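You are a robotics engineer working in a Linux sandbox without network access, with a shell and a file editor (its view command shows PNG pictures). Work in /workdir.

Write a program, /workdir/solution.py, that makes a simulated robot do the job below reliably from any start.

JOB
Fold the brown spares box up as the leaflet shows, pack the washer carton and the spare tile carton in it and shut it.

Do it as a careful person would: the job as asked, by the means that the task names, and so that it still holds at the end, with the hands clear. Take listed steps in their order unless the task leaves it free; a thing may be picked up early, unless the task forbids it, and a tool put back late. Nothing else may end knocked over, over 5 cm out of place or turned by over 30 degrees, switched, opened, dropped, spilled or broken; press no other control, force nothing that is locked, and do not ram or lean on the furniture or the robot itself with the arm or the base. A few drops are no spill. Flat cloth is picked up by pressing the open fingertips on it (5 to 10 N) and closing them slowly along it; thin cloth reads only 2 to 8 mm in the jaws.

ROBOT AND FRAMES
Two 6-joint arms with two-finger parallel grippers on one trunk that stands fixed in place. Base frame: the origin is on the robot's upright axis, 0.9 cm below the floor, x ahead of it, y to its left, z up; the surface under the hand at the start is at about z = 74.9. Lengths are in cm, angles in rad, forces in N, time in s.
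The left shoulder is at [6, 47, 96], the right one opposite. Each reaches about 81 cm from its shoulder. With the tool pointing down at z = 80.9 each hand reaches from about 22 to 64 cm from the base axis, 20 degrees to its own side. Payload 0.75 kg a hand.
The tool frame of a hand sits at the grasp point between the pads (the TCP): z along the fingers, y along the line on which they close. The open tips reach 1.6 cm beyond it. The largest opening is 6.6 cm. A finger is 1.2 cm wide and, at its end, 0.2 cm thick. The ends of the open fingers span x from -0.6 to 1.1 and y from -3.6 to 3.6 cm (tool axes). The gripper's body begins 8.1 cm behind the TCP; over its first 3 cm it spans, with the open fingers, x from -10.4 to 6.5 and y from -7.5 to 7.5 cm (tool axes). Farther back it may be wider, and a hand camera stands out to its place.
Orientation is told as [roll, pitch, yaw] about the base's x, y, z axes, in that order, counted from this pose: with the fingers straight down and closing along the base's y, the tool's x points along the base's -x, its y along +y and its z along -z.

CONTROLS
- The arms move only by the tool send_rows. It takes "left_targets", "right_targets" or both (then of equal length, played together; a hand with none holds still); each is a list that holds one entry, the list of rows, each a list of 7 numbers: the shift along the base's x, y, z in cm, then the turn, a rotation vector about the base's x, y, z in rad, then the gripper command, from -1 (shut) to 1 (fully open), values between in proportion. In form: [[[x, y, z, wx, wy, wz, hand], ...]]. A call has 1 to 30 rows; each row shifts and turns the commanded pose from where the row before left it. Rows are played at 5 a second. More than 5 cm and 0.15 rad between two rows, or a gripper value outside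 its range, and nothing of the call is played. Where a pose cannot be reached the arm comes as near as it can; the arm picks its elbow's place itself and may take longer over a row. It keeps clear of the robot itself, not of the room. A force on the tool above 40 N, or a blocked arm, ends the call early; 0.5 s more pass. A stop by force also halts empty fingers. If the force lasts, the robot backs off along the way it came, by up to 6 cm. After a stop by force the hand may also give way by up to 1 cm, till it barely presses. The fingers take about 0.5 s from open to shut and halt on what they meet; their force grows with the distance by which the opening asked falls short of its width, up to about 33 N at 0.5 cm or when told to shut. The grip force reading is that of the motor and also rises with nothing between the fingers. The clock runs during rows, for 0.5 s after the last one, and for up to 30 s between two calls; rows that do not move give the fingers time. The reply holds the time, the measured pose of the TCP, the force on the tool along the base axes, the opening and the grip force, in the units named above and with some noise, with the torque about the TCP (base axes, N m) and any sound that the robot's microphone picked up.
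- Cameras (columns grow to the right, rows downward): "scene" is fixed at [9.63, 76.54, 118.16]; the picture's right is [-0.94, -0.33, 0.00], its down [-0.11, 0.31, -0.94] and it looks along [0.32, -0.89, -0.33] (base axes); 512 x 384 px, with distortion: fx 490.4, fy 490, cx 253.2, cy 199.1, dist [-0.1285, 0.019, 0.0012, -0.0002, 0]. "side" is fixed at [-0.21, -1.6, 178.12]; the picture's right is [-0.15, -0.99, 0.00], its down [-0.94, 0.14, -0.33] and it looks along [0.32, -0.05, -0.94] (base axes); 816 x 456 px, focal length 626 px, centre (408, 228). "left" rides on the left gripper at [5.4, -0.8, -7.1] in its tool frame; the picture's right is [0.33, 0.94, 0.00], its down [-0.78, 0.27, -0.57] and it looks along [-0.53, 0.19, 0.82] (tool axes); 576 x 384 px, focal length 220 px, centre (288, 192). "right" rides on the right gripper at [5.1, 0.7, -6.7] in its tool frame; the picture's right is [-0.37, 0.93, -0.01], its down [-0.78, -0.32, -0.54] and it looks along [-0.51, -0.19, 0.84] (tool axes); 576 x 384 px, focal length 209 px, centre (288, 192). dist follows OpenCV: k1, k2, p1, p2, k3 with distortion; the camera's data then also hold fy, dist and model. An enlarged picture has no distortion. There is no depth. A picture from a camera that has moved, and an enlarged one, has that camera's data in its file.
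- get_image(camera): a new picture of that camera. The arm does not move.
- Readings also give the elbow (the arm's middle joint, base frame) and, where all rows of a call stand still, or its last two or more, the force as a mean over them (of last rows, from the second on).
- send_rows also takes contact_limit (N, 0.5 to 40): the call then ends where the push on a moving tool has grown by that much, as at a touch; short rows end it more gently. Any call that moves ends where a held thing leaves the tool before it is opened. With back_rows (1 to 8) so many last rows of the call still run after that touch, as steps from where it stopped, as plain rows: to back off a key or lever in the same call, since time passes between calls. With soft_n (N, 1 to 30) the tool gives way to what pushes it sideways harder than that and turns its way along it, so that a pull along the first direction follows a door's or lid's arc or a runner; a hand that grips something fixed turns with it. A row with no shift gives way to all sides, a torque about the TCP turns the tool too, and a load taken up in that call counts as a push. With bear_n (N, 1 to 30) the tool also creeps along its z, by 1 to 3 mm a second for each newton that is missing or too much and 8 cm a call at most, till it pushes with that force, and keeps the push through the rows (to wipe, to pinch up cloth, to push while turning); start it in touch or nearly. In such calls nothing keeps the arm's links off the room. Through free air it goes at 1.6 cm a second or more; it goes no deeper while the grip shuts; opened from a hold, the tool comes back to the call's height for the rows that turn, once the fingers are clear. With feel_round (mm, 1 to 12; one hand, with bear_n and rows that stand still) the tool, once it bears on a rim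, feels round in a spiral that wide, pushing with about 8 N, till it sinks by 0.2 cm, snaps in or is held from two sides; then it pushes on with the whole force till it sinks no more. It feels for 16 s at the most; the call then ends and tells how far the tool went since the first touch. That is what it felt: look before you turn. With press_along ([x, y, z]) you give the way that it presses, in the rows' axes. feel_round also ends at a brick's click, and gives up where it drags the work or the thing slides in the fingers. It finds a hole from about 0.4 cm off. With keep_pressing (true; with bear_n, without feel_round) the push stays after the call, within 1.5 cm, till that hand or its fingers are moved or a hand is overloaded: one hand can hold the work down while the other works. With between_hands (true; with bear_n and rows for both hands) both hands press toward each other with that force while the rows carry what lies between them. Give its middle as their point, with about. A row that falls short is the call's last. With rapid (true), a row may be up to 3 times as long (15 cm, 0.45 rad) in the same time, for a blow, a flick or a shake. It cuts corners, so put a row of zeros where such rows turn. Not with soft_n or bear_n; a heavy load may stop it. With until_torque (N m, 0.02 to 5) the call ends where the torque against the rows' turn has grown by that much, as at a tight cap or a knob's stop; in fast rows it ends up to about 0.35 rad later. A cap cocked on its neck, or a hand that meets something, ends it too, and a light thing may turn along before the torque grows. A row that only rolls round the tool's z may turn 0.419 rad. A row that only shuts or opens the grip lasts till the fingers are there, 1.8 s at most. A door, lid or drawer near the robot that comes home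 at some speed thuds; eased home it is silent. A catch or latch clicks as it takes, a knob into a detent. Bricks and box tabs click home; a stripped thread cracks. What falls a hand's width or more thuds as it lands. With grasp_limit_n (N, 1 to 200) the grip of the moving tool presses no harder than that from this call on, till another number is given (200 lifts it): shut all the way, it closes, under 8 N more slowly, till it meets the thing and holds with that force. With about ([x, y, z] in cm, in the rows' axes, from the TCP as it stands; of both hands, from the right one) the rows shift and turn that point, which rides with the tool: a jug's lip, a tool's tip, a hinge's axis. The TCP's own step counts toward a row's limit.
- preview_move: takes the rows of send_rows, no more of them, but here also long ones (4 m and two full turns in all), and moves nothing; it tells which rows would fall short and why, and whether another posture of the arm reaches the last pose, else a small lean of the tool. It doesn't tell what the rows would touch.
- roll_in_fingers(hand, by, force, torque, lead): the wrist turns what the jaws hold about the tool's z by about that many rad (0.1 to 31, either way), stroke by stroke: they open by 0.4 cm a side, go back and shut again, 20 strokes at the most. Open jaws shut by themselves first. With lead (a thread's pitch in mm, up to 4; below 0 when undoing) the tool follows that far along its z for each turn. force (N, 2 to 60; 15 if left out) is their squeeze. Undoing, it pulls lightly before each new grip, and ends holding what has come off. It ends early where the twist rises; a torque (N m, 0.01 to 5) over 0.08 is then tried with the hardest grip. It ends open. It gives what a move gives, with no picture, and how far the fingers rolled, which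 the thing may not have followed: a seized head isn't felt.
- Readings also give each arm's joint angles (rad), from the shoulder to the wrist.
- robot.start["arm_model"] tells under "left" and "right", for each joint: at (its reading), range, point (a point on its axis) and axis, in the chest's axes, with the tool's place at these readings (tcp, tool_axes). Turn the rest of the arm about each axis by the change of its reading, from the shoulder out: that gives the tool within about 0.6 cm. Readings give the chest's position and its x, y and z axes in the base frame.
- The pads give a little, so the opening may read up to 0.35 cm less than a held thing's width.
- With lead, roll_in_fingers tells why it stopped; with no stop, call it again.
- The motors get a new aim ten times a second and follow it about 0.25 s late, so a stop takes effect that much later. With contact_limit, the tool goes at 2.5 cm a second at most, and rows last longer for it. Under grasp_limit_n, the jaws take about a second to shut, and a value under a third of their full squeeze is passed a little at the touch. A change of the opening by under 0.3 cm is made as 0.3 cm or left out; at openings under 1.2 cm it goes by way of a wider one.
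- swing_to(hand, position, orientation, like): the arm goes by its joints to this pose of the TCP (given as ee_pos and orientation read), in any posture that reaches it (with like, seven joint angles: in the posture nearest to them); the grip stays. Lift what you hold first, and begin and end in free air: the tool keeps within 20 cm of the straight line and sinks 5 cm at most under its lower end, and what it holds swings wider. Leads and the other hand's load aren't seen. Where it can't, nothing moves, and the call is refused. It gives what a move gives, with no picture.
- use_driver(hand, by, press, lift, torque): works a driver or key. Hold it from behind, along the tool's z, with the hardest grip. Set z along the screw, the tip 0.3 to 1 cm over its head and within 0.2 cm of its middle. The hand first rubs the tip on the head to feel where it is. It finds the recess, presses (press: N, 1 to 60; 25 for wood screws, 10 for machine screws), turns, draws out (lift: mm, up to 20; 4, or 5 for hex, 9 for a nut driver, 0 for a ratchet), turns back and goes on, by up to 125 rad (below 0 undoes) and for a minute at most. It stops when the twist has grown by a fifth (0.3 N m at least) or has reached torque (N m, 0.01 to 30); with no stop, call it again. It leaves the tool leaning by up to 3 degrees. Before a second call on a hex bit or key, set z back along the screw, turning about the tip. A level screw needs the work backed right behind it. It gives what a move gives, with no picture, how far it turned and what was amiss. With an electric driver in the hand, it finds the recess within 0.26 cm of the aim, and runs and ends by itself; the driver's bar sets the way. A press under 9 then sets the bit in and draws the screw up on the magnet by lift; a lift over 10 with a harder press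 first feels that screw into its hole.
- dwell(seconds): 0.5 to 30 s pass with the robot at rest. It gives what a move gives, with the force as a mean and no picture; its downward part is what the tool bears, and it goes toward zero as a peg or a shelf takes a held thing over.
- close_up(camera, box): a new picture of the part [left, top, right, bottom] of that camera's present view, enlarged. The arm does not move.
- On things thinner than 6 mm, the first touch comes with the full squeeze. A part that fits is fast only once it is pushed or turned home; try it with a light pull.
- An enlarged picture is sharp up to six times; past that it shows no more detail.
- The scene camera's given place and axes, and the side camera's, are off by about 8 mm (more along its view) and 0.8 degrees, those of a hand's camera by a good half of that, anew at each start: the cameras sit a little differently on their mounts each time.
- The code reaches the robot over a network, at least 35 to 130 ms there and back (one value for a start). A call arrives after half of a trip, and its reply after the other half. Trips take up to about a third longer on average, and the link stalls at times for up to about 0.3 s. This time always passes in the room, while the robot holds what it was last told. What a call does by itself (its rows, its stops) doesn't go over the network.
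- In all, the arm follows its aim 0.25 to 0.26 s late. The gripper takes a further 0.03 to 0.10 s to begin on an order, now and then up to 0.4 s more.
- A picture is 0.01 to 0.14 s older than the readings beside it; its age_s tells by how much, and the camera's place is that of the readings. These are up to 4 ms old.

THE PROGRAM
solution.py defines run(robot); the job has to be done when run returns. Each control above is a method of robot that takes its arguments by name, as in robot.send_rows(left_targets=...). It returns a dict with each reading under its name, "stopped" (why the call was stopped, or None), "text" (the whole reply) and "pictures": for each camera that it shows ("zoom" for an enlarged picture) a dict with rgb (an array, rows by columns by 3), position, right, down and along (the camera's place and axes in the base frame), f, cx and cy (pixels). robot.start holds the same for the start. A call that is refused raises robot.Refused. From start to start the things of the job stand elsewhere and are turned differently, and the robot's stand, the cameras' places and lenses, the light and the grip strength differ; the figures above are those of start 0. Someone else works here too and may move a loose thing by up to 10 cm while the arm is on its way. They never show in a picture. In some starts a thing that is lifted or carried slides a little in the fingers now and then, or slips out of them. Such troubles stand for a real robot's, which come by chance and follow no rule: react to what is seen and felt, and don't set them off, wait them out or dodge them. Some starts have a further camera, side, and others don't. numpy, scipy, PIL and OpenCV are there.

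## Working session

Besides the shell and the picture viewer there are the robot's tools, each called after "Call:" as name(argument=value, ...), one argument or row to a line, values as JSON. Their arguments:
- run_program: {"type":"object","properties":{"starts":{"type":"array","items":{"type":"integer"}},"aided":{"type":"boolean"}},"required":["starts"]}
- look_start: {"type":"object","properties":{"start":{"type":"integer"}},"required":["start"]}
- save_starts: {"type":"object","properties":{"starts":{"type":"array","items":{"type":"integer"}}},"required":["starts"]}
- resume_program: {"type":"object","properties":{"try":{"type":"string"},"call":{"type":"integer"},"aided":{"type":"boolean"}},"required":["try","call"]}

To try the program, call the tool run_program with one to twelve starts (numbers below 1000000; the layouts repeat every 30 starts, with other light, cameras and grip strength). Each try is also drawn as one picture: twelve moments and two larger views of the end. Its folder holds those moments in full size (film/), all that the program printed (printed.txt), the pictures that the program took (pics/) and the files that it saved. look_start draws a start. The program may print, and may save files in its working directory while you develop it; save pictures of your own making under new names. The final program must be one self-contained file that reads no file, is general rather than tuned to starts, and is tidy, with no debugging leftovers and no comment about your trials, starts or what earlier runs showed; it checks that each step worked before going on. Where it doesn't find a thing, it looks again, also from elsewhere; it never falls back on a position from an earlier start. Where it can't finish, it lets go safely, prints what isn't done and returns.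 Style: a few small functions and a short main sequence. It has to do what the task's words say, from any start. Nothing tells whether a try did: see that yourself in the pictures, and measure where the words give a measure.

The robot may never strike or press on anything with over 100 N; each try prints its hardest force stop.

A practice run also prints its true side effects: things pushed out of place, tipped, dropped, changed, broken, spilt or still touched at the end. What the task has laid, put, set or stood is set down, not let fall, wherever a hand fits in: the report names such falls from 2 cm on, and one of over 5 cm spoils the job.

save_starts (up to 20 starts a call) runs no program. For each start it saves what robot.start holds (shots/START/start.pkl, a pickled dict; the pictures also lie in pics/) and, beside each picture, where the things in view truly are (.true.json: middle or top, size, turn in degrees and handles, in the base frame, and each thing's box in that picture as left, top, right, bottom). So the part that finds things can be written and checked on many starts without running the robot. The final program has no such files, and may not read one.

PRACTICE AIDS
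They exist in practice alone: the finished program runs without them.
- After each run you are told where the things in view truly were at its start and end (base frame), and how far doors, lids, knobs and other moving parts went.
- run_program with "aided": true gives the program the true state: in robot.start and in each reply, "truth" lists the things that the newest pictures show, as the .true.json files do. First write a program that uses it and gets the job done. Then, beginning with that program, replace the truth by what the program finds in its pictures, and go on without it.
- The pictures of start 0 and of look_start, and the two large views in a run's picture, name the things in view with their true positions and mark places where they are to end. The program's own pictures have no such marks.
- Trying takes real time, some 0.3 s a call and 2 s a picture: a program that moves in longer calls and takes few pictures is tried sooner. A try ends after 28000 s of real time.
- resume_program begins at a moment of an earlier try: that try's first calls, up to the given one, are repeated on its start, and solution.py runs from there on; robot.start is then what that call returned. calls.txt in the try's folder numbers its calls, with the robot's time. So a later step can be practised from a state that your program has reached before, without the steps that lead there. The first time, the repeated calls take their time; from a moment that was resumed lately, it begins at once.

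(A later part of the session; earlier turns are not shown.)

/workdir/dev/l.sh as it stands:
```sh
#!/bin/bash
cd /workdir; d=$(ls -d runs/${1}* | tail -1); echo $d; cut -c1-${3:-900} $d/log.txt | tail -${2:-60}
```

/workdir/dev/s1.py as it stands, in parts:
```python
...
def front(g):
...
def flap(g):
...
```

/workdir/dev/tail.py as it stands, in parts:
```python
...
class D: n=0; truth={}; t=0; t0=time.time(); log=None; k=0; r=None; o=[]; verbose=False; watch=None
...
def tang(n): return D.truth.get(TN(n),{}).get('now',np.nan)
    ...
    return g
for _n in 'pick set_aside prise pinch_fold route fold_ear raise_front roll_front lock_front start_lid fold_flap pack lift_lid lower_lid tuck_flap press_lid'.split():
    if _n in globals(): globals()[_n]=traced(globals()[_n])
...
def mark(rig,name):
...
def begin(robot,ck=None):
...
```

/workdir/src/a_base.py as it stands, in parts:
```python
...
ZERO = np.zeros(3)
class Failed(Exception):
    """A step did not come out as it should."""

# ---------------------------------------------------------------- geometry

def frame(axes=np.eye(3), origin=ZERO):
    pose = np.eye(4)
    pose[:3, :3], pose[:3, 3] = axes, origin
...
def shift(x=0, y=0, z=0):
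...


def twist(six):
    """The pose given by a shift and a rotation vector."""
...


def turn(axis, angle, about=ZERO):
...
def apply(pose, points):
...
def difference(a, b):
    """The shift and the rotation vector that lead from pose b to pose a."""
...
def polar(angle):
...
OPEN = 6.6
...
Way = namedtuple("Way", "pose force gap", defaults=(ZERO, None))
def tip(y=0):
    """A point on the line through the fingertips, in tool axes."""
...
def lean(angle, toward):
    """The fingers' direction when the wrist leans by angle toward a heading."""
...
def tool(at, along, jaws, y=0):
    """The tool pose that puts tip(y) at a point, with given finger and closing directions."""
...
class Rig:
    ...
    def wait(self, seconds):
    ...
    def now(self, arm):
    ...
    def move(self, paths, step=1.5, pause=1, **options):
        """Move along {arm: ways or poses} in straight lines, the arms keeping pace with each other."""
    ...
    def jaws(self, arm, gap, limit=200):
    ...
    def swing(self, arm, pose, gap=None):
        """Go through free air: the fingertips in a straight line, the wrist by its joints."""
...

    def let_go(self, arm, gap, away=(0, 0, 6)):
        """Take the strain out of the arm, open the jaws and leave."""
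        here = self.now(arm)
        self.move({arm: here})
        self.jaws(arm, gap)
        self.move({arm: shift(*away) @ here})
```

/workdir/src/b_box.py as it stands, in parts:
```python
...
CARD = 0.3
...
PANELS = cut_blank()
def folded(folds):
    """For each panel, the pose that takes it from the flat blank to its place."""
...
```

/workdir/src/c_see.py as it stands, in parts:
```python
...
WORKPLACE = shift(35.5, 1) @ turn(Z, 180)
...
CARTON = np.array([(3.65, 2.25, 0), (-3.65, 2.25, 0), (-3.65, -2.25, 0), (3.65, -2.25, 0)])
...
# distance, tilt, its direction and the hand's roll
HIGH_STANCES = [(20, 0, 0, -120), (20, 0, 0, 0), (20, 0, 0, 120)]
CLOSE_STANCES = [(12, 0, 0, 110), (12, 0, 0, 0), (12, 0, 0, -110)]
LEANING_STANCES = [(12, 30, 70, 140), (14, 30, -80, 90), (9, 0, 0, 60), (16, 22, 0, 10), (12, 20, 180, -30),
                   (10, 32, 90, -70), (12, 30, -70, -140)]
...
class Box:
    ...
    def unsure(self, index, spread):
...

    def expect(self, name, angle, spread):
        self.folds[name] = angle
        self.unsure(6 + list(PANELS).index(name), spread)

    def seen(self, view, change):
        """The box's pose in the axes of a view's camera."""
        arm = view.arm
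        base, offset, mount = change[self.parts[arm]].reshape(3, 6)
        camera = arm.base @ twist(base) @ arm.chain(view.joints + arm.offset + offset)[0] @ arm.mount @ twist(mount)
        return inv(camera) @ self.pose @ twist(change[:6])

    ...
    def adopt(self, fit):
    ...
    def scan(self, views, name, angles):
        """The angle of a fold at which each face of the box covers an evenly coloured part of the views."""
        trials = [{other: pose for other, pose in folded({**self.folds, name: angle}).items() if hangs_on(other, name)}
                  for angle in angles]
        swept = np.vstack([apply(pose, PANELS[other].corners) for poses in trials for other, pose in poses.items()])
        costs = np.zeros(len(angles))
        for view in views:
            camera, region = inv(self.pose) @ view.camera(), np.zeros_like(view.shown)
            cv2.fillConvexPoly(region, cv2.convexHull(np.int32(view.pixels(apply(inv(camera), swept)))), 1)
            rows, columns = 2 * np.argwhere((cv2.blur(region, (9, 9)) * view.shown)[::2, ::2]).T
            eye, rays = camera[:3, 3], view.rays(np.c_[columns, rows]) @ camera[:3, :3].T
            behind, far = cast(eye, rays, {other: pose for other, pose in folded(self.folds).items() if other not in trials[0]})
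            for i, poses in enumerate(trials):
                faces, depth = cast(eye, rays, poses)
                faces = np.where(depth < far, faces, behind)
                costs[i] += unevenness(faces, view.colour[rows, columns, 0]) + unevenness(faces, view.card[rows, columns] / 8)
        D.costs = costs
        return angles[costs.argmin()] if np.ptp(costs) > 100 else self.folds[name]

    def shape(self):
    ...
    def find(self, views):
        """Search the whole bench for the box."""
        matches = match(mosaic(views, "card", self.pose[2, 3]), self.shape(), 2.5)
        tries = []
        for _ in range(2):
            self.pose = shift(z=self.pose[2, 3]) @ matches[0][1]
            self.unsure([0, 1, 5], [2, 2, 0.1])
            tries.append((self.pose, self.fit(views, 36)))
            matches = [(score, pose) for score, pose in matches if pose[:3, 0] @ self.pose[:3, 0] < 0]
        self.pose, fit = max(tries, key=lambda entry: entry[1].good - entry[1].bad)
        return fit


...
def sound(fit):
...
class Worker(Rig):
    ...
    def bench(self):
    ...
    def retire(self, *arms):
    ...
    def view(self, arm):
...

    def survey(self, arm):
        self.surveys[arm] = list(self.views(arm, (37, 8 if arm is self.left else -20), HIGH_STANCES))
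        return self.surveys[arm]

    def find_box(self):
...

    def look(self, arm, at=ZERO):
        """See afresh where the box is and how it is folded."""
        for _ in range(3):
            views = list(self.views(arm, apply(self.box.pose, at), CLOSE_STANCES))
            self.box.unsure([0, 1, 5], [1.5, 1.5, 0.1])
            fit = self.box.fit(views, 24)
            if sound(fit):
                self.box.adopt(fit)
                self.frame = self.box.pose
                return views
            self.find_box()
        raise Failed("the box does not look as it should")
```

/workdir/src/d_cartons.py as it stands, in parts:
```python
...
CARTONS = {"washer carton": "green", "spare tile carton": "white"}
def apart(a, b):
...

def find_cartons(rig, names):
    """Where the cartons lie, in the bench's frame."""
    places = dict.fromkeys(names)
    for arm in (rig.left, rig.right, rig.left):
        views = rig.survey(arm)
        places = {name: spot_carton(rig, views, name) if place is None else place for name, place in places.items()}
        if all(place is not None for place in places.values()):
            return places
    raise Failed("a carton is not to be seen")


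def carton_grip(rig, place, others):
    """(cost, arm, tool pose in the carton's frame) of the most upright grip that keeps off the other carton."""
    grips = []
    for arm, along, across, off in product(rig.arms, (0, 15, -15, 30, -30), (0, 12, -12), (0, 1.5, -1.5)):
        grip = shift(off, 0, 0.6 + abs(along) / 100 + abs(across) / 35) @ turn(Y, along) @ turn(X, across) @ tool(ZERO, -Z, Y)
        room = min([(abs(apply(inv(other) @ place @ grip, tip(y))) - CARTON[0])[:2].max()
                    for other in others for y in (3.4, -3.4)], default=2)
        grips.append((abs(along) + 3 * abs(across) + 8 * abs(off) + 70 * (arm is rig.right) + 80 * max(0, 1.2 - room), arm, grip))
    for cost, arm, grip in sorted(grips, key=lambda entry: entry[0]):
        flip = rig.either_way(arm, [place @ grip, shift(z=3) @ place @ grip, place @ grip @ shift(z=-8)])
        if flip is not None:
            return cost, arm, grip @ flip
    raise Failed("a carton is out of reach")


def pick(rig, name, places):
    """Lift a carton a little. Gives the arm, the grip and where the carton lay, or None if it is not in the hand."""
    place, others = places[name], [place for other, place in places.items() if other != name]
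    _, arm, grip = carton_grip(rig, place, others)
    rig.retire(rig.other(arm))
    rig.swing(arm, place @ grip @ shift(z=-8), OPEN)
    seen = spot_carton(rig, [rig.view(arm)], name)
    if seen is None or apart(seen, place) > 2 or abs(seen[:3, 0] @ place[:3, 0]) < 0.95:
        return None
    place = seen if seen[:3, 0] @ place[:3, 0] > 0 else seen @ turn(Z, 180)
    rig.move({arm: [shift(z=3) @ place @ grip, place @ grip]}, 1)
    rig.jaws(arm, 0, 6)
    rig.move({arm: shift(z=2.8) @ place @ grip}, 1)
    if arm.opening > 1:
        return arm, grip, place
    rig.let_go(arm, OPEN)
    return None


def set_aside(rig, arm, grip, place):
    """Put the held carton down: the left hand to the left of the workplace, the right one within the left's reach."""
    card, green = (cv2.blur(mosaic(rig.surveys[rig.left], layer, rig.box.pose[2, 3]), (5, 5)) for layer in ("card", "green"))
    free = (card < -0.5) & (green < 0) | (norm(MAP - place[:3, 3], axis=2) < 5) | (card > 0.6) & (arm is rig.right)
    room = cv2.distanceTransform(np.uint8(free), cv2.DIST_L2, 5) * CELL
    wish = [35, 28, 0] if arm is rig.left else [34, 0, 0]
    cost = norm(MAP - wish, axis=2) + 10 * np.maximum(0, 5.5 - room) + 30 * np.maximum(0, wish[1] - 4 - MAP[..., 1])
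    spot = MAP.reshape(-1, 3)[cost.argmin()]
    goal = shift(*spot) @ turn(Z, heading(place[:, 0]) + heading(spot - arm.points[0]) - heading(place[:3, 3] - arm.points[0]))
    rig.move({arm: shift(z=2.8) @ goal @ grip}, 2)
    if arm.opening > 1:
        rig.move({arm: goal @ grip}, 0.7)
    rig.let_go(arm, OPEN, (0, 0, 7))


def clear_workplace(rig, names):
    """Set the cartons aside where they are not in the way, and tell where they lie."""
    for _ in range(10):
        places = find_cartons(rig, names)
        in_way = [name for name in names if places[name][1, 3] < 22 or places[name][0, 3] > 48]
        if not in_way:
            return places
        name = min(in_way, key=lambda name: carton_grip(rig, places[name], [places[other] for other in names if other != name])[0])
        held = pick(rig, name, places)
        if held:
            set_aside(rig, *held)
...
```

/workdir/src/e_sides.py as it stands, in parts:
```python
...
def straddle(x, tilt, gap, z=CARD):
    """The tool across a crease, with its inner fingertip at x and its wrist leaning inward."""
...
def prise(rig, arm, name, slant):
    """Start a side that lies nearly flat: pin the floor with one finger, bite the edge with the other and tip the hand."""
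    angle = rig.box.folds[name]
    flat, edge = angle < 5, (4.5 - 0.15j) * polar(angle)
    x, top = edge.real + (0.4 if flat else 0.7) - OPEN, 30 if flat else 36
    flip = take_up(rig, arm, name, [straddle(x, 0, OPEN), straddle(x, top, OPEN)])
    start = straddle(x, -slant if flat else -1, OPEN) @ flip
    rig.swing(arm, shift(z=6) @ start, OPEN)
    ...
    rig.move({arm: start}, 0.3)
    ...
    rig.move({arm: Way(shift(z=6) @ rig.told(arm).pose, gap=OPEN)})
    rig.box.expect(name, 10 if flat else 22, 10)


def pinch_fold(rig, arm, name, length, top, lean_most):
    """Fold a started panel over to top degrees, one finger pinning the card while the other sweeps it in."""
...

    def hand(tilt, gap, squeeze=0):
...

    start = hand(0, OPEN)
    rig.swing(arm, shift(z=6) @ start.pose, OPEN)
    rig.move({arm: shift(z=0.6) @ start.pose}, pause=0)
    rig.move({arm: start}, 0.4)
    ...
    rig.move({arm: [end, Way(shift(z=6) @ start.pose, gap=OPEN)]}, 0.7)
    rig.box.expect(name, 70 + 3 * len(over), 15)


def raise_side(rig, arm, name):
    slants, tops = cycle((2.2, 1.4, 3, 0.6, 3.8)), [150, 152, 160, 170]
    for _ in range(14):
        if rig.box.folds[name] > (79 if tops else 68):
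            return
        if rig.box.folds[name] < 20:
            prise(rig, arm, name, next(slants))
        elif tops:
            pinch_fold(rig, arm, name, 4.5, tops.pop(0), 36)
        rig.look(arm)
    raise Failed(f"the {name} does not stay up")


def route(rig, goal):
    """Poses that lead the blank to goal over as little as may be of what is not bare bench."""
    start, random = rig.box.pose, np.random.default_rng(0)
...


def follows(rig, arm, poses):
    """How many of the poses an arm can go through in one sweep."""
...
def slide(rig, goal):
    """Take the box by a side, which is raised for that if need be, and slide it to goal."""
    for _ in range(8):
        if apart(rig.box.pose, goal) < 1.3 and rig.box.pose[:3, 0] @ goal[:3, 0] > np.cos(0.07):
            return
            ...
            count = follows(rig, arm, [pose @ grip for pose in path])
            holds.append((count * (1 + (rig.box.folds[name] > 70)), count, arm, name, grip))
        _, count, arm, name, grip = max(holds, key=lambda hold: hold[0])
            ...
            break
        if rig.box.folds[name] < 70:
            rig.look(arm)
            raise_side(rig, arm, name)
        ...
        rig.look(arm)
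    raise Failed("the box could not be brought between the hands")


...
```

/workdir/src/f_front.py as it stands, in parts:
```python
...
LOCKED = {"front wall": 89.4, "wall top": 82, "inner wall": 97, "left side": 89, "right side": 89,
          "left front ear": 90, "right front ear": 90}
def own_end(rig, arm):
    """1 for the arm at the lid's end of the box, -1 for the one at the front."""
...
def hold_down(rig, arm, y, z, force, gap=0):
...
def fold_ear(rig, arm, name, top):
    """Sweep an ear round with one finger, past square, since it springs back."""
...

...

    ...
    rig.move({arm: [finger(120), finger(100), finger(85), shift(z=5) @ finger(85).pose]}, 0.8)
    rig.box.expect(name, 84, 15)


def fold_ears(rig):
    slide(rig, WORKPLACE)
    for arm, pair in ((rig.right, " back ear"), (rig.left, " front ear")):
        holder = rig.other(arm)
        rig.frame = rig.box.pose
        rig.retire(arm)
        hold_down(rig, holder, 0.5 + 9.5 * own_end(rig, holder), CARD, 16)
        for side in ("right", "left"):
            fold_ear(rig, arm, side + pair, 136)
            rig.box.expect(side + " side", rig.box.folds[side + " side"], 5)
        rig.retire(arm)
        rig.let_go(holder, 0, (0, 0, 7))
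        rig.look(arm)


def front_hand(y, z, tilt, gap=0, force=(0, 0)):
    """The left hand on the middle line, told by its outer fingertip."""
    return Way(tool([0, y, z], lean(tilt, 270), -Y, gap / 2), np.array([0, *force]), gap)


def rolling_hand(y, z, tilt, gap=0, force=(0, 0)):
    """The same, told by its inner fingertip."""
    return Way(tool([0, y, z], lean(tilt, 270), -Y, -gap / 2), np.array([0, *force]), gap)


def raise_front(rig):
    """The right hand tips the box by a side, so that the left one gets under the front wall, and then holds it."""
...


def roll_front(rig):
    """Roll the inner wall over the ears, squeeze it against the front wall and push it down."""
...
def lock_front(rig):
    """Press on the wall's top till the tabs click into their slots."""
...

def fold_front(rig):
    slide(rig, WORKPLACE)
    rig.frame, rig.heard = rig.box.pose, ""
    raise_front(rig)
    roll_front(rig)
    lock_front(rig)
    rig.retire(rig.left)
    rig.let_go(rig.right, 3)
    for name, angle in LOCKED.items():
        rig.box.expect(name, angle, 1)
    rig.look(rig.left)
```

```bash
cd /workdir && for r in 051 053 054 055 056 057 058 061; do [ -f runs/${r}_start25/printed.txt ] && echo $r $(wc -l < runs/${r}_start25/printed.txt); done; grep -v "^ a=" runs/054_start25/printed.txt | cut -c1-200 | head -30; cut -c1-200 runs/058_start25/printed.txt | head -9;  cut -c1-170 runs/061_start25/printed.txt
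```

```text
051 33
053 20
054 18
055 38
056 57
057 23
058 28
061 25
301 front [ 0.01 -0.1   0.15] 176.0 0 FW=90 IW=98 LBE=86 LLW=104 LS=89 LF=104 RBE=88 RLW=103 RS=90 WT=82 0.84 33.1 [-0.04 -0.81  5.2 ]
304 under [0.   0.   0.15] 176.0 0 BW=23 FW=90 IW=98 LBE=86 LLW=104 LS=89 LF=104 RBE=88 RLW=103 RS=90 WT=82
311 held [0.   0.   0.15] 176.0 0 BW=23 FW=89 IW=97 LBE=86 LLW=104 LS=89 L=1 LF=104 RBE=88 RLW=103 RS=90 WT=82
CK n2 311
312 shut [0.   0.   0.15] 176.0 0 BW=47 FW=89 IW=97 LBE=86 LLW=104 LS=89 L=4 LF=104 RBE=88 RLW=103 RS=90 WT=82 4.05 0.1 [-0.78  1.05 -2.5 ]
314 shut [0.   0.   0.15] 176.0 0 BW=85 FW=89 IW=97 LBE=89 LLW=104 LS=89 L=5 LF=104 RBE=89 RLW=103 RS=90 WT=82 4.05 0.1 [1.58 4.62 0.5 ]
316 shut [0.   0.   0.15] 176.0 0 BW=91 FW=89 IW=97 LBE=90 LLW=103 LS=89 L=26 LF=104 RBE=90 RLW=103 RS=90 WT=82 4.05 0.0 [1.19 7.4  3.3 ]
318 shut [0.   0.   0.15] 176.0 1 BW=91 FW=90 IW=97 LBE=90 LLW=103 LS=89 L=44 LF=104 RBE=90 RLW=103 RS=90 WT=82 4.05 0.1 [2.82 9.82 2.7 ]
320 shut [-0.09 -0.11  0.15] 177.0 0 BW=91 FW=90 IW=97 LBE=93 LLW=103 LS=89 L=65 LF=104 RBE=93 RLW=103 RS=90 WT=82 4.05 0.0 [1.25 6.5  3.6 ]
322 shut [-0.09 -0.11  0.15] 177.0 0 BW=91 FW=91 IW=97 LBE=93 LLW=103 LS=89 L=78 LF=104 RBE=93 RLW=103 RS=90 WT=82 4.05 0.4 [1.22 5.5  3.1 ]
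324 shut [-0.09 -0.11  0.15] 177.0 0 BW=91 FW=91 IW=97 LBE=93 LLW=103 LS=89 L=87 LF=103 RBE=93 RLW=103 RS=90 WT=82 4.05 0.4 [2.77 4.81 3.9 ]
CK o 325
326 out [-0.09 -0.11  0.15] 177.0 0 BW=91 FW=89 IW=97 LBE=92 LLW=103 LS=89 L=87 LF=103 RBE=92 RLW=103 RS=90 WT=82
327 5 [-0.08 -1.71  0.15] 179.0 0 BW=91 FW=89 IW=97 LBE=92 LLW=103 LS=90 L=93 LF=103 RBE=92 RLW=103 RS=90 WT=82 4.05 0.1 [3.47 7.76 6.9 ]
328 10 [-0.08 -1.71  0.15] 179.0 0 BW=91 FW=89 IW=97 LBE=92 LLW=103 LS=90 L=93 LF=104 RBE=92 RLW=103 RS=90 WT=82 4.05 0.0 [ 0.44  5.14 12.6 ]
329 18 [-0.08 -1.71  0.15] 179.0 0 BW=91 FW=89 IW=97 LBE=92 LLW=103 LS=90 L=93 LF=104 RBE=92 RLW=103 RS=90 WT=82 4.05 0.0 [-2.41 -1.37 17.4 ]
CK p 331
332 free [ 0.29 -1.28  0.15] 179.0 0 BW=75 FW=89 IW=97 LBE=88 LLW=103 LS=90 L=60 LF=101 RBE=89 RFE=90 RLW=103 WT=82
resync right [-0.29  0.16  0.27  0.    0.   -0.  ]
316 front [0.   0.   0.15] 179.0 0 FW=90 IW=98 LBE=86 LLW=96 LS=89 LF=50 RBE=88 RLW=96 RS=90 WT=82 0.84 33.2 [0.59 0.51 1.2 ]
319 under [-0.39 -0.31  0.15] 179.0 0 BW=38 FW=90 IW=98 LBE=86 LLW=96 LS=89 L=4 LF=56 RBE=88 RLW=96 RS=90 WT=82
325 held [ 0.   -0.1   0.15] 179.0 0 BW=38 FW=89 IW=97 LBE=86 LLW=96 LS=89 L=4 LF=56 RBE=88 RLW=96 RS=90 WT=82
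CK n2 325
326 a [0.   0.   0.15] 179.0 0 BW=91 FW=89 IW=97 LBE=90 LLW=96 LS=89 L=59 LF=48 RBE=90 RLW=96 RS=90 WT=82
[-1.01 -5.92  5.25] [-1.22 -5.8   5.24] 3.52 [-0.52  2.31  7.38] [-0.43  7.09  3.28] [-1.5, 0.5, 15.1] [-2.2, -4.7, 5.6]
329 b [0.   0.   0.15] 179.0 0 BW=90 FW=89 IW=97 LBE=90 LLW=96 LS=89 L=60 LF=46 RBE=90 RLW=96 RS=90 WT=82
[  0.11 -11.98   7.01] [ -0. -12.   7.] 2.42 [-0.51  2.29  7.35] [-0.45  7.06  3.27] [1.0, -0.5, 0.8] [-1.6, -2.1, 1.6]
low 90.6 66.5 46.5 tip on flap [ 0.21  5.25 -1.88] err [0.14 0.02 0.04] [-0.1 -0.1  0. ] [1.7, -0.5, 1.8]
 [-0.58  1.96  6.79] [-0.52  7.07  3.14] [-1.5, -4.2, 3.4]
low 90.6 68.9 46.5 tip on flap [ 0.21  4.77 -2.45] err [0.14 0.02 0.04] [-0.1 -0.1  0. ] [1.7, 1.4, 1.1]
 [-0.58  1.87  6.61] [-0.55  7.07  3.09] [-2.2, -3.7, 2.3]
land 90.6 68.9 46.5 tip on flap [-0.15  2.79 -0.07] err [-0.14  0.05  0.11] [0. 0. 0.] [-1.5, 1.8, 1.0]
70 90.0 70.2 63.7 tip on flap [-0.23  2.69  0.03] err [-0.11 -0.04  0.18] [0.1 0.  0. ] [-1.7, 2.2, 3.2]
86 88.8 71.3 78.9 tip on flap [-0.24  2.66  0.08] err [-0.13 -0.01  0.2 ] [0.1 0.  0. ] [-2.2, 3.2, 1.9]
94 87.6 73.5 86.2 tip on flap [-0.19  2.44  0.09] err [-0.09  0.08  0.17] [0.1 0.  0. ] [-1.7, 5.0, 3.5]
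102 85.7 75.3 95.0 tip on flap [-0.35  2.4   0.06] err [-0.24 -0.04  0.21] [ 0.1 -0.2  0. ] [-1.9, 7.3, 2.9]
c 88.0 72.7 102.1 tip on flap [-0.4   2.51  0.04] err [-0.29 -0.11  0.23] [ 0.1 -0.1  0. ] [-3.3, 10.8, 3.6]
 [-0.31  1.76  6.59] [-0.26  6.79  3.18] [-0.5, -6.7, 2.7]
3.1 90.5 73.6 108.0 tip on flap [-0.37  2.41  0.02] err [-0.27 -0.04  0.  ] [0.1 0.  0. ] [-0.9, 7.2, 1.4]
 [-0.26  1.57  6.28] [-0.23  6.78  3.18] [-2.9, -8.1, 3.5]
2.8 90.5 76.2 108.9 tip on flap [-0.38  2.1   0.02] err [-0.28 -0.05  0.08] [0.1 0.  0. ] [-0.6, 6.4, 1.6]
 [-0.25  1.48  6.02] [-0.23  6.79  3.19] [-2.5, -8.7, 3.7]
2.5 90.5 78.9 109.0 tip on flap [-0.23  1.94 -0.02] err [-0.12 -0.13 -0.01] [0.1 0.  0. ] [-1.2, 6.6, 1.0]
 [-0.28  1.35  5.79] [-0.25  6.79  3.2 ] [-3.7, -9.1, 2.7]
CK q 346
relax 86.6 86.9 90.7 tip on flap [-0.51  0.73 -0.01] err [-0.39 -0.31  0.12] [0.1 0.  0. ] [1.6, 0.8, -3.7]
off 86.7 86.9 90.7 tip on flap [-0.04 -0.62 -2.06] err [ 0.07 -0.03  0.05] [0.1 0.  0. ] [2.6, -2.7, -3.1]
g 87.6 95.5 84.1 tip on flap [-0.15 -5.38 -5.95] err [-0.03  0.05  0.14] [ 0.1 -0.1  0. ] [2.3, -1.4, -3.0]
 [-0.36  1.48  4.53] [-0.29  7.    2.99] [-3.1, -4.5, 10.5]
CK p 350
free 87.4 95.6 84.0 tip on flap [ 0.05 -5.35 -5.88] err [-0.03  0.05  0.14] [-0.1 -0.2  0. ] [1.2, -1.1, -3.6]
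later 87.4 95.6 84.0 tip on flap [ 0.05 -5.35 -5.89] err [-0.03  0.04  0.14] [-0.1 -0.2  0. ] [2.1, -1.7, -3.2]
```

```bash
cd /workdir && python3 - <<'E'
s=open('src/a_base.py').read()
s=s.replace('''

# ---------------------------------------------------------------- geometry
''','''

def tries(count, trouble):
    """Count the attempts at a step, and give up when they run out."""
    yield from range(count)
    raise Failed(trouble)


# ---------------------------------------------------------------- geometry
''')
a=s.index('    def let_go')
s=s[:a]+'''    def let_go(self, arm, gap):
        """Take the strain out of the arm, open the jaws and draw the fingers back."""
        here = self.now(arm)
        self.move({arm: here})
        self.jaws(arm, gap)
        self.move({arm: shift(z=2) @ here @ shift(z=-5)})
'''
open('src/a_base.py','w').write(s)

s=open('src/b_box.py').read()
s='\n\n'+s.lstrip('\n')
open('src/b_box.py','w').write(s)

s=open('src/c_see.py').read()
s='\n\n'+s.lstrip('\n')
s=s.replace('''HIGH_STANCES = [(20, 0, 0, -120), (20, 0, 0, 0), (20, 0, 0, 120)]
CLOSE_STANCES = [(12, 0, 0, 110), (12, 0, 0, 0), (12, 0, 0, -110)]
''','')
s=s.replace('''    def survey(self, arm):
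        self.surveys[arm] = list(self.views(arm, (37, 8 if arm is self.left else -20), HIGH_STANCES))
''','''    def overhead(self, arm, spot, height):
        rolls = (115, 0, -115) if arm.q[5] < 0 else (-115, 0, 115)
        return list(self.views(arm, spot, [(height, 0, 0, roll) for roll in rolls]))

    def survey(self, arm):
        self.surveys[arm] = self.overhead(arm, (37, 8 if arm is self.left else -20), 20)
''')
a=s.index('    def look(')
s=s[:a]+'''    def look(self, arm, at=ZERO):
        """See afresh where the box is and how it is folded."""
        box = self.box
        for _ in tries(3, "the box does not look as it should"):
            views = self.overhead(arm, apply(box.pose, at), max(12, np.vstack(box.shape())[:, 2].max() + 6))
            box.unsure([0, 1, 5], [1.5, 1.5, 0.1])
            for name in box.doubtful():
                box.pose = box.pose @ twist(box.fit(views, 24).change[:6] * [1, 1, 0, 0, 0, 1])
                box.scan(views, name, range(0, 118, 3))
            fit = box.fit(views, 24)
            if sound(fit):
                box.adopt(fit)
                self.frame = box.pose
                return
            self.find_box()
'''
s=s.replace('''        """The angle of a fold at which each face of the box covers an evenly coloured part of the views."""''','''        """Set a fold to the angle at which each face of the box covers an evenly coloured part of the views."""''')
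s=s.replace('''        D.costs = costs
        return angles[costs.argmin()] if np.ptp(costs) > 100 else self.folds[name]
''','''        if np.ptp(costs) > 100:
            self.expect(name, angles[costs.argmin()], 2)
''')
s=s.replace('''    def seen(self, view, change):''','''    def doubtful(self):
        return [name for name, variance in zip(PANELS, np.diag(self.doubt)[6:]) if variance > 40]

    def seen(self, view, change):''')
s=s.replace("def expect(self, name, angle, spread):","def expect(self, name, angle, spread=15):")
s=s.replace('''        tries = []
''','''        fits = []
''').replace("tries.append((self.pose","fits.append((self.pose").replace("max(tries, key","max(fits, key")
open('src/c_see.py','w').write(s)

s=open('src/d_cartons.py').read()
s='\n\n'+s.lstrip('\n')
s=s.replace("rig.let_go(arm, OPEN, (0, 0, 7))","rig.let_go(arm, OPEN)")
s=s.replace("def find_cartons(rig, names):","def find_cartons(rig):").replace("dict.fromkeys(names)","dict.fromkeys(CARTONS)")
s=s.replace('''def carton_grip(rig, place, others):''','''def carton_grip(rig, name, places):''').replace('''    grips = []
    for arm, along''','''    place, other, grips = places[name], next(places[other] for other in places if other != name), []
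    for arm, along''').replace('''        room = min([(abs(apply(inv(other) @ place @ grip, tip(y))) - CARTON[0])[:2].max()
                    for other in others for y in (3.4, -3.4)], default=2)''','''        room = min((abs(apply(inv(other) @ place @ grip, tip(y))) - CARTON[0])[:2].max() for y in (3.4, -3.4))''')
s=s.replace('''def pick(rig, name, places):
    """Lift a carton a little. Gives the arm, the grip and where the carton lay, or None if it is not in the hand."""
    place, others = places[name], [place for other, place in places.items() if other != name]
    _, arm, grip = carton_grip(rig, place, others)
''','''def pick(rig, names, places):
    """Lift the handiest of some cartons. Gives the arm, the grip and where the carton lay, or None if it is not held."""
    (_, arm, grip), name = min(((carton_grip(rig, name, places), name) for name in names), key=lambda entry: entry[0][0])
    place = places[name]
''')
a=s.index('def clear_workplace')
s=s[:a]+'''def clear_workplace(rig):
    for _ in tries(10, "the cartons could not be set aside"):
        places = find_cartons(rig)
        in_way = [name for name, place in places.items() if place[1, 3] < 22 or place[0, 3] > 48]
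        if not in_way:
            return
        held = pick(rig, in_way, places)
        if held:
            set_aside(rig, *held)
'''
open('src/d_cartons.py','w').write(s)

s=open('src/e_sides.py').read()
s=s.replace("    rig.box.expect(name, 10 if flat else 22, 10)\n","").replace("    start = straddle(x, -slant","    rig.box.expect(name, angle + 15)\n    start = straddle(x, -slant")
s=s.replace("    rig.box.expect(name, 70 + 3 * len(over), 15)\n","").replace("    start = hand(0, OPEN)\n","    start = hand(0, OPEN)\n    rig.box.expect(name, 75)\n")
a=s.index('def raise_side'); b=s.index('def route')
s=s[:a]+'''def raise_side(rig, arm, name):
    slants, top = cycle((2.2, 1.4, 3, 0.6, 3.8)), 148
    for _ in tries(16, f"the {name} does not stay up"):
        angle = rig.box.folds[name]
        if angle > (78 if top < 165 else 68):
            return
        if angle < 25:
            prise(rig, arm, name, next(slants))
        else:
            pinch_fold(rig, arm, name, 4.5, top, 36)
            top += 6 * (angle > 55)
        rig.look(arm)


'''+s[b:]
s=s.replace('''    for _ in range(8):
        if apart''','''    for _ in tries(8, "the box could not be brought between the hands"):
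        if apart''').replace('''            break
        if rig.box.folds[name] < 70:''','''            raise Failed("the box is out of reach")
        if rig.box.folds[name] < 68:''').replace('''    raise Failed("the box could not be brought between the hands")\n''','').replace("rig.box.folds[name] > 70","rig.box.folds[name] > 68")
open('src/e_sides.py','w').write(s)

s=open('src/f_front.py').read()
s=s.replace("    rig.box.expect(name, 84, 15)\n","").replace("    angle = rig.box.folds[name]\n","    angle = rig.box.folds[name]\n    rig.box.expect(name, 84)\n")
a=s.index('def fold_ears'); b=s.index('def raise_front')
s=s[:a]+'''def fold_ears(rig):
    for arm, pair in ((rig.right, " back ear"), (rig.left, " front ear")):
        for attempt in tries(5, "the ears do not stay in"):
            sides = [side for side in ("right", "left") if rig.box.folds[side + pair] < 70]
            if not sides:
                break
            slide(rig, WORKPLACE)
            rig.frame, holder = rig.box.pose, rig.other(arm)
            rig.retire(arm)
            hold_down(rig, holder, 0.5 + 9.5 * own_end(rig, holder), CARD, 16)
            for side in sides:
                rig.box.expect(side + " side", rig.box.folds[side + " side"], 7)
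                fold_ear(rig, arm, side + pair, 136 + 3 * attempt)
            rig.retire(arm)
            rig.let_go(holder, 0)
            rig.look(arm)


def front_hand(y, z, tilt, gap=0, force=(0, 0)):
    """The left hand on the box's middle line, leaning to the front, told by its upper fingertip."""
    return Way(tool([0, y, z], lean(tilt, 270), -Y, -gap / 2), np.array([0, *force]), gap)


'''+s[b:]
s=s.replace("rolling_hand","front_hand")
a=s.index('def fold_front')
s=s[:a]+'''def fold_front(rig):
    for _ in tries(4, "the front wall does not lock"):
        slide(rig, WORKPLACE)
        rig.frame, rig.heard = rig.box.pose, ""
        for name in ("front wall", "wall top", "inner wall"):
            rig.box.expect(name, 50)
        raise_front(rig)
        roll_front(rig)
        lock_front(rig)
        rig.retire(rig.left)
        rig.let_go(rig.right, 3)
        locked = rig.heard.count("click") > 1
        for name in LOCKED if locked else ():
            rig.box.expect(name, LOCKED[name], 1)
        rig.look(rig.left)
        if locked:
            return
'''
open('src/f_front.py','w').write(s)

open('src/g_lid.py','w').write('''

# ---------------------------------------------------------------- the back wall, the wings and the flap

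WINGS = {"right wing": 9.7, "left wing": -9.7}
FRONT_GRIP = tool([0, -6.3, 1.3], -Z, -Y)


def tipped(angle):
    return shift(z=angle / 50) @ turn(X, angle, -6.8 * Y)


def tip_box(rig, angle):
    """The left hand takes the box by its front wall, moves it clear for the lid's work and tips it."""
    rig.swing(rig.left, shift(z=6) @ FRONT_GRIP, 4)
    rig.move({rig.left: FRONT_GRIP})
    rig.jaws(rig.left, 0)
    if not 0.5 < rig.left.opening < 1.3:
        raise Failed("the front wall is not in the hand")
    rig.frame = rig.box.pose = rig.bench() @ shift(y=3) @ WORKPLACE
    rig.move({rig.left: [shift(z=0.2) @ FRONT_GRIP, tipped(angle / 2) @ FRONT_GRIP, tipped(angle) @ FRONT_GRIP]})


def lid_grip(y, back, name="lid", angle=0):
    """The right hand astride the lid, a wing or the flap from the far end, with the back wall at an angle."""
    return folded({"back wall": back, name: angle})[name] @ tool([WINGS.get(name, 0), y, CARD / 2], -Y, Z)


def raise_back(rig):
    """Fold the back wall up by the lid, and let it sink to where it stands by itself."""
    left, right = rig.arms
    back = rig.box.folds["back wall"]
    tilt = max(0, 26 - back)
    rig.retire(right)
    tip_box(rig, tilt)
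    rig.box.expect("back wall", 48)
    box = rig.now(left) @ inv(FRONT_GRIP)
    rig.swing(right, box @ lid_grip(30, back - 3), OPEN)
    rig.move({right: box @ lid_grip(20.5, back - 3)})
    rig.jaws(right, 0)
    shares = np.linspace(0.1, 1, 10)
    tilts = tilt * np.maximum(0, 1 - 2 * shares)
    rig.move({left: [Way(tipped(tilt - 3 * share) @ FRONT_GRIP, -8 * Z * (tilt == 0)) for tilt, share in zip(tilts, shares)],
              right: [tipped(tilt) @ lid_grip(20.5, back + share * (88 - back)) for tilt, share in zip(tilts, shares)]})
    rig.move({right: [lid_grip(20.5, angle) for angle in (75, 60, 47)]})


def start_wing(rig, name):
    right = rig.right
    rig.box.expect(name, 37)
    rig.jaws(right, OPEN)
    rig.move({right: lid_grip(19.3, 47, name)}, 2)
    rig.jaws(right, 0)
    rig.move({right: [lid_grip(19.3, 47, name, angle) for angle in (20, 40, 60, 80, 80, 80, 40)]})
    rig.jaws(right, 2)
    rig.move({right: [lid_grip(29, 47, name, 40), Way(lid_grip(29, 47), gap=OPEN), lid_grip(24.7, 47)]}, 2)


def fold_flap(rig):
    """Bend the flap square while the lid goes down to the bench, so that the hand stays upright."""
    right = rig.right
    rig.box.expect("flap", 52)
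    rig.jaws(right, 3)
    rig.move({right: lid_grip(24.7, 47)})
    rig.jaws(right, 0)
    rig.move({right: [Way(lid_grip(24.7, 50 - angle / 2, "flap", angle), 2 * Y) for angle in range(20, 101, 20)]}, 0.7)
    rig.wait(6)
    rig.let_go(right, 5)
    rig.box.expect("back wall", 5)


def fold_lid(rig):
    for _ in tries(12, "the wings and the flap do not stay in"):
        folds = rig.box.folds
        flat, short = ([name for name in WINGS if folds[name] < least] for least in (22, 88))
        if flat or folds["flap"] < 35 or folds["back wall"] > 25:
            raise_back(rig)
            for name in flat:
                start_wing(rig, name)
            fold_flap(rig)
            rig.let_go(rig.left, 3)
        elif short:
            pinch_fold(rig, rig.right, short[0], 3.65, 160, 36)
        else:
            return
        rig.look(rig.right, 11 * Y)


# ---------------------------------------------------------------- packing

def stow(rig, arm, grip, place, side):
    """Carry the held carton over the front wall and set it down in one half of the box."""
    box = inv(rig.frame) @ rig.box.pose
    paths = [[shift(z=2.8) @ place @ grip] + [box @ shift(3.1 * side, y, z) @ turn(Z, yaw) @ grip
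                                               for y, z in ((-13, 6), (0.4, 6), (0.4, 2), (0.4, CARD))] for yaw in (90, -90)]
    path = min(paths, key=lambda path: norm(difference(path[0], path[1])[3:]) - 4 * follows(rig, arm, path))
    if apart(place, box @ shift(y=-22)) > 8:
        rig.move({arm: shift(z=6) @ place @ grip})
    rig.move({arm: path[1:-1]}, 2)
    if arm.opening > 1:
        rig.move({arm: path[-1]}, 0.6)
    rig.let_go(arm, arm.opening + 0.8)


def pack(rig):
    for _ in tries(8, "the cartons could not be packed"):
        places = find_cartons(rig)
        corners = {name: apply(inv(rig.box.pose) @ place, CARTON)[:, :2] for name, place in places.items()}
        loose = [name for name in CARTONS if (abs(corners[name] - [0, 0.5]) > [6.7, 5.7]).any()]
        if not loose:
            return
        held = pick(rig, loose, places)
        if held:
            stow(rig, *held, 1 if any(corners[name][:, 0].mean() < 0 for name in CARTONS if name not in loose) else -1)


# ---------------------------------------------------------------- shutting

def back_hand(y, z, tilt, gap=0, force=(0, 0)):
    """The right hand on the box's middle line, leaning to the back, told by its upper fingertip."""
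    return Way(tool([0, y, z], lean(tilt, 90), -Y, gap / 2 + 0.1), np.array([0, *force]), gap)


def cradle(slope, force):
    """One finger keeps the back wall upright while the other holds the lid down at a slope."""
    top = 6.65 + 4.8j - 5.3 / polar(slope) + 0.15 * polar(slope).imag
    span = top - (6.8 + 3.2j)
    return back_hand(top.real, top.imag, 180 - np.angle(span, deg=True), abs(span) - 0.1, force)


def flap_finger(slope, angle, force=(0, 0), off=0):
    """The left hand's upper finger on the outside of the flap."""
    _, y, z = apply(folded({"back wall": 90, "lid": 90 - slope, "flap": angle})["flap"], [0, 26.4, -off])
    return front_hand(y - 0.1, z - 0.17, 58, 2.75, force)


def lift_lid(rig):
    """Tip the box, so that the right hand gets under the lid."""
    left, right = rig.arms
    rig.retire(right)
    tip_box(rig, 14)
    rig.box.expect("back wall", 40)
    rig.swing(right, back_hand(28, 11, 42).pose, 0)
    rig.move({right: [back_hand(25, 6, 42), back_hand(19.5, 4.8, 42)]})
    rig.move({left: FRONT_GRIP, right: back_hand(15.5, 4.8, 48)}, 0.5)
    rig.let_go(left, 3)


def lower_lid(rig):
    """The left hand holds the box while the right one brings the lid over and its wings in."""
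    left, right = rig.arms
    hold_down(rig, left, -5.9, 4.85, 12, 3.5)
    hold = rig.told(left)
    ways = [back_hand(9, 8.3, 52, 3, (-1, 0.3)), back_hand(4.9, 8.25, 52, 6.5, (-1.8, -0.9)),
            cradle(43, (-3, -1)), cradle(28, (-2, -2)), cradle(28, (0, -3))]
    rig.move({left: [hold._replace(force=hold.force + push * Y) for push in (1, 2, 3, 2, 0)], right: ways}, 0.6)
    rig.move({left: [shift(0, y, z) @ rig.now(left) for y, z in ((0, 0), (-1, 1.5), (-7, 2.5))]}, 0.7)


def lid_slope(rig):
    """See the lid and the flap from the front."""
    rig.swing(rig.left, front_hand(-11, 9, 58).pose, OPEN)
    views = [rig.view(rig.left)]
    rig.box.expect("back wall", 90.5, 1)
    rig.box.expect("lid", tang("lid"), 1)
    rig.box.expect("flap", tang("flap"), 1)
    return 89.5 - rig.box.folds["lid"]


def tuck_flap(rig):
    """Push the flap in over the front wall, the lower finger meeting the wall as a gauge, and lower the lid."""
    left, right = rig.arms
    told = 22
    for _ in range(4):
        rig.move({right: cradle(told, (0, -1.5))}, 0.3)
        slope = lid_slope(rig)
        if abs(slope - 21.5) < 1.2:
            break
        told += np.clip(21.5 - slope, -4, 4)
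    angle, held = rig.box.folds["flap"], rig.told(right)
    rig.move({left: flap_finger(slope, angle, off=1.2)})
    rig.move({left: flap_finger(slope, angle)}, 0.5)
    for angle, push in ((70, 1), (86, 2), (94, 2.5), (102, 3)):
        rig.move({left: flap_finger(slope, angle, (push, -0.7)), right: held._replace(force=held.force - push * Y)}, 0.3)
    rig.move({left: front_hand(-5.35, 5.85, 58, 2.75, (6, 0)), right: held._replace(force=held.force - 6 * Y)}, 0.3)
    for z, slope in ((5.45, 16), (5.15, 13), (4.85, 10)):
        rig.move({left: front_hand(-5.35, z, 58, 2.75, (5, -1)), right: cradle(slope, (-5, -2))}, 0.3)
    rig.move({left: front_hand(-5.35, 5.05, 58, 2.75), right: cradle(8, (0, -2))}, 0.3)
    rig.move({left: front_hand(-7.5, 6.6, 58, 2.75)})


def press_lid(rig):
    rig.move({rig.right: cradle(0, (0, -6))}, 0.3, pause=3)
    rig.let_go(rig.right, rig.right.gap)
''')
E
sed -i "s/start_lid fold_flap pack lift_lid/raise_back start_wing fold_flap stow lift_lid/" dev/tail.py
cat > dev/g3.py <<'E'
def go(robot):
    rig=begin(robot,'065_start26/ck_front'); D.verbose=True
    fold_lid(rig); mark(rig,'lid')
    pack(rig); mark(rig,'packed')
E
dev/mk.sh g3
```

```text
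(no output)
```

Call:
resume_program(
  try="065_start26",
  call=607,
  aided=true,
)

```text
start 26: the program ran to its end; ended at 2816 s after 470 calls; force stops 0; side effects: none; picture: runs/067_start26/film.png
truly, at the start (base frame, cm): brown spares box middle [37.5, -24.6, 73.8], turned -77.0 degrees; washer carton middle [39.3, -1.4, 74.6], turned -31.0 degrees; brown spares box inside top [37.7, -24.6, 73.9], turned -77.0 degrees; spare tile carton middle [48.2, 0.8, 74.6], turned 145.0 degrees; brown spares box right front ear middle [30.7, -36.3, 73.8], turned to -0.0 degrees (shut 90.0, open 0.0); brown spares box front wall middle [28.8, -26.6, 73.8], turned to -0.0 degrees (shut 90.0, open 0.0); brown spares box wall top middle [26.3, -27.2, 73.8], turned to -0.0 degrees (shut 90.0, open 0.0); brown spares box inner wall middle [23.8, -27.7, 73.8], turned to -0.0 degrees (shut 90.0, open 0.0); brown spares box right side middle [39.7, -34.3, 73.8], turned to -0.0 degrees (shut 90.0, open 0.0); valve housing middle [45.5, -42.5, 77.0], turned -41.0 degrees; yellow float middle [36.7, -47.7, 75.2], turned -35.0 degrees; brown spares box left front ear middle [26.4, -17.0, 73.8], turned to -0.0 degrees (shut 90.0, open 0.0); brown spares box right back ear middle [48.3, -32.3, 73.8], turned to 0.0 degrees (shut 90.0, open 0.0); brown spares box left side middle [35.3, -15.0, 73.8], turned to -0.0 degrees (shut 90.0, open 0.0); brown spares box back wall middle [46.2, -22.7, 73.8], turned to -0.0 degrees (shut 90.0, open 0.0); brown spares box left back ear middle [44.0, -13.0, 73.8], turned to 0.0 degrees (shut 90.0, open 0.0)
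truly, at the end (base frame, cm): brown spares box middle [34.8, 4.5, 73.8], turned 179.0 degrees; washer carton middle [34.3, 28.7, 74.6], turned -9.0 degrees; brown spares box inside top [34.8, 4.3, 73.9], turned 179.0 degrees; spare tile carton middle [24.5, 29.8, 74.6], turned 141.0 degrees; brown spares box left back ear middle [39.9, -2.2, 76.1], turned to 83.6 degrees (shut 90.0, open 0.0); brown spares box back wall middle [34.8, -4.5, 74.0], turned to 4.3 degrees (shut 90.0, open 0.0); brown spares box lid middle [34.7, -12.8, 74.3], turned to -2.5 degrees (shut 90.0, open 0.0); brown spares box left lid wing middle [43.6, -13.2, 74.3], turned to 0.3 degrees (shut 90.0, open 0.0); brown spares box right back ear middle [29.6, -2.0, 76.1], turned to 84.8 degrees (shut 90.0, open 0.0); brown spares box right lid wing middle [27.5, -13.0, 76.0], turned to 89.5 degrees (shut 90.0, open 0.0); brown spares box lid flap middle [34.6, -20.2, 75.9], turned to 46.2 degrees (shut 90.0, open 0.0); brown spares box left side middle [42.5, 4.4, 76.0], turned to 89.1 degrees (shut 90.0, open 0.0); brown spares box right side middle [27.2, 4.5, 76.0], turned to 89.2 degrees (shut 90.0, open 0.0); brown spares box wall top middle [34.9, 10.8, 78.3], turned to 85.7 degrees (shut 90.0, open 0.0); brown spares box inner wall middle [34.9, 10.4, 76.1], turned to 93.4 degrees (shut 90.0, open 0.0); brown spares box left front ear middle [39.7, 10.8, 76.1], turned to 89.6 degrees (shut 90.0, open 0.0)
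truly, parts that move: brown spares box right front ear turns from 90 (shut) to 0 (open) degrees: -0 at the start, -2.5 to 141.1 on the way, 89.6 at the end; brown spares box front wall turns from 90 (shut) to 0 (open) degrees: -0 at the start, -0 to 90.8 on the way, 89.3 at the end; brown spares box wall top turns from 90 (shut) to 0 (open) degrees: -0 at the start, -0 to 97.8 on the way, 85.7 at the end; brown spares box inner wall turns from 90 (shut) to 0 (open) degrees: -0 at the start, -0 to 102.4 on the way, 93.4 at the end; brown spares box right side turns from 90 (shut) to 0 (open) degrees: -0 at the start, -0 to 135.6 on the way, 89.2 at the end; brown spares box left front ear turns from 90 (shut) to 0 (open) degrees: -0 at the start, -12.5 to 140.3 on the way, 89.6 at the end; brown spares box right back ear turns from 90 (shut) to 0 (open) degrees: 0 at the start, -2.5 to 142.7 on the way, 84.8 at the end; brown spares box left side turns from 90 (shut) to 0 (open) degrees: -0 at the start, -0 to 142.3 on the way, 89.1 at the end
FAILED
```

```bash
cd /workdir && dev/l.sh
```

```text
runs/067_start26
788   jaws r 0 200 -> 0.88 33.1 [ 2.6 11.4  6.4] [-0.56  0.91 -0.52]
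805   look r (35.7,4.2,179) moved -0.2,-0.2,-1 fit 301/5/9 FW=91/nan WT=82/85 IW=97/94 BW=5/6 L=0/-2 F=54/59 RS=90/90 LS=90/89 RFE=90/nan LFE=90/90 RBE=85/85 LBE=85/84 RW=90/90 LW=5/0
805 raise_back t=2008/1659
811   jaws l 0 200 -> 0.82 32.7 [ 0.21 -0.9   1.2 ] [ 0.2  -0.12 -0.37]
816   jaws r 0 200 -> 0.0 25.5 [2.4 1.  1.2] [ 0.03 -0.08  0.05]
818 start_wing left wing t=2055/1704
821   jaws r 0 200 -> 0.0 25.7 [4.8 2.2 1.4] [ 0.05 -0.14  0.02]
824 fold_flap t=2072/1731
827   jaws r 0 200 -> 0.92 33.2 [ 1.9 10.3  8. ] [-0.45  0.4  -0.07]
843   look r (35.7,4.1,179) moved -0.2,-0.1,-1 fit 309/1/6 FW=91/nan WT=82/85 IW=97/94 BW=5/7 L=0/-2 F=54/59 RS=90/89 LS=89/89 RFE=90/nan LFE=90/90 RBE=85/85 LBE=85/84 RW=90/90 LW=8/0
843 raise_back t=2122/1784
849   jaws l 0 200 -> 0.82 32.8 [-1.9   0.17  3.2 ] [ 0.06  0.06 -0.21]
854   jaws r 0 200 -> 0.0 25.5 [2.1 1.6 1.3] [ 0.33 -0.08  0.  ]
856 start_wing left wing t=2170/1830
859   jaws r 0 200 -> 0.0 25.5 [3.6 1.6 0.5] [ 0.1  -0.07 -0.15]
862 fold_flap t=2187/1857
865   jaws r 0 200 -> 0.92 33.0 [ 3.9 10.1  6.6] [-0.34  0.57 -0.13]
881   look r (35.6,4.0,179) moved -0.1,-0.0,-1 fit 308/2/9 FW=91/nan WT=82/86 IW=97/94 BW=5/7 L=0/-2 F=54/59 RS=90/89 LS=89/89 RFE=90/nan LFE=90/90 RBE=85/85 LBE=84/84 RW=91/90 LW=5/0
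881 raise_back t=2237/1912
888   jaws l 0 200 -> 0.82 33.3 [-0.3  -0.11  2.  ] [ 0.01  0.01 -0.15]
893   jaws r 0 200 -> 0.0 25.5 [3.  0.5 1.4] [-0.13 -0.04 -0.15]
895 start_wing left wing t=2286/1957
898   jaws r 0 200 -> 0.0 26.1 [3.3 2.  1.2] [-0.04  0.14 -0.24]
901 fold_flap t=2302/1984
904   jaws r 0 200 -> 0.95 32.7 [ 3.  11.5  7.6] [-0.3   0.77 -0.43]
921   look r (35.9,4.1,180) moved -0.4,-0.1,-0 fit 303/2/8 FW=91/nan WT=82/85 IW=97/94 BW=5/6 L=0/-2 F=54/59 RS=90/89 LS=89/89 RFE=90/nan LFE=90/90 RBE=85/85 LBE=84/84 RW=91/90 LW=6/0
921 raise_back t=2353/2036
927   jaws l 0 200 -> 0.82 32.9 [-1.   0.7  2.1] [ 0.14  0.12 -0.05]
932   jaws r 0 200 -> 0.0 25.3 [1.6 1.8 0.1] [-0.11 -0.08  0.03]
934 start_wing left wing t=2401/2081
937   jaws r 0 200 -> 0.0 24.5 [3.6 1.9 0.7] [ 0.03 -0.09  0.13]
940 fold_flap t=2418/2110
943   jaws r 0 200 -> 0.92 33.3 [3.2 9.8 6.7] [-0.34  0.62 -0.1 ]
959   look r (35.7,4.1,180) moved -0.2,-0.1,-0 fit 307/26/10 FW=91/nan WT=82/86 IW=97/94 BW=4/6 L=0/-2 F=50/60 RS=90/89 LS=89/89 RFE=90/nan LFE=90/90 RBE=85/85 LBE=84/84 RW=91/90 LW=20/0
959 raise_back t=2468/2162
965   jaws l 0 200 -> 0.82 32.8 [-0.2 -0.3  2.2] [0.16 0.07 0.17]
970   jaws r 0 200 -> 0.0 25.7 [1.8 1.3 1.9] [0.13 0.1  0.11]
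972 start_wing left wing t=2516/2210
975   jaws r 0 200 -> 0.0 25.2 [2.8 1.9 0.6] [0.15 0.04 0.14]
978 fold_flap t=2532/2237
981   jaws r 0 200 -> 0.99 33.1 [ 3.3 11.3  7.5] [-0.41  0.8  -0.2 ]
998   look r (35.8,3.9,179) moved -0.3,0.1,-1 fit 308/0/3 FW=91/nan WT=82/85 IW=97/94 BW=4/5 L=0/-1 F=56/60 RS=90/89 LS=89/89 RFE=90/nan LFE=90/90 RBE=85/85 LBE=84/84 RW=91/90 LW=2/0
998 raise_back t=2583/2291
1005   jaws l 0 200 -> 0.82 33.5 [-2.71  0.46  7.1 ] [-0.11 -0.05 -0.12]
1011   jaws r 0 200 -> 0.0 25.5 [0.7 1.8 0.5] [-0.29 -0.08  0.19]
1013 start_wing left wing t=2633/2340
1016   jaws r 0 200 -> 0.0 25.8 [4.7 1.8 1.4] [-0.07  0.05  0.18]
1019 fold_flap t=2650/2368
1022   jaws r 0 200 -> 0.95 32.9 [ 5.  10.5  7.1] [-0.49  0.59 -0.17]
1039   look r (36.0,4.1,180) moved -0.5,-0.1,-0 fit 309/3/5 FW=91/nan WT=82/86 IW=97/94 BW=4/6 L=0/-1 F=55/60 RS=90/89 LS=89/89 RFE=90/nan LFE=90/90 RBE=85/85 LBE=84/84 RW=91/90 LW=3/0
1039 raise_back t=2701/2421
1045   jaws l 0 200 -> 0.82 32.4 [-0.2 -0.1  0.7] [ 0.09 -0.31 -0.29]
1050   jaws r 0 200 -> 0.0 25.4 [1.3 1.6 0.9] [-0.17 -0.12  0.07]
1052 start_wing left wing t=2749/2466
1055   jaws r 0 200 -> 0.0 25.6 [1.7 0.8 1.3] [-0.13  0.16 -0.02]
1058 fold_flap t=2765/2492
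1061   jaws r 0 200 -> 0.0 25.9 [2.7 1.5 0.5] [-0.27  0.15  0.02]
1077   look r (35.6,3.9,179) moved -0.1,0.1,-1 fit 312/0/3 FW=91/nan WT=82/86 IW=97/93 BW=3/4 L=0/-2 F=45/46 RS=90/89 LS=89/89 RFE=90/nan LFE=90/90 RBE=85/85 LBE=84/84 RW=91/90 LW=6/0
1077 tries:28 < fold_lid:1159 < go:1375 < run:1370 Failed('the wings and the flap do not stay in')
1077 END WT=86 IW=93 BW=4 L=-2 F=46 RS=89 LS=89 LFE=90 RBE=85 LBE=84 RW=90 t=2816/2540
```

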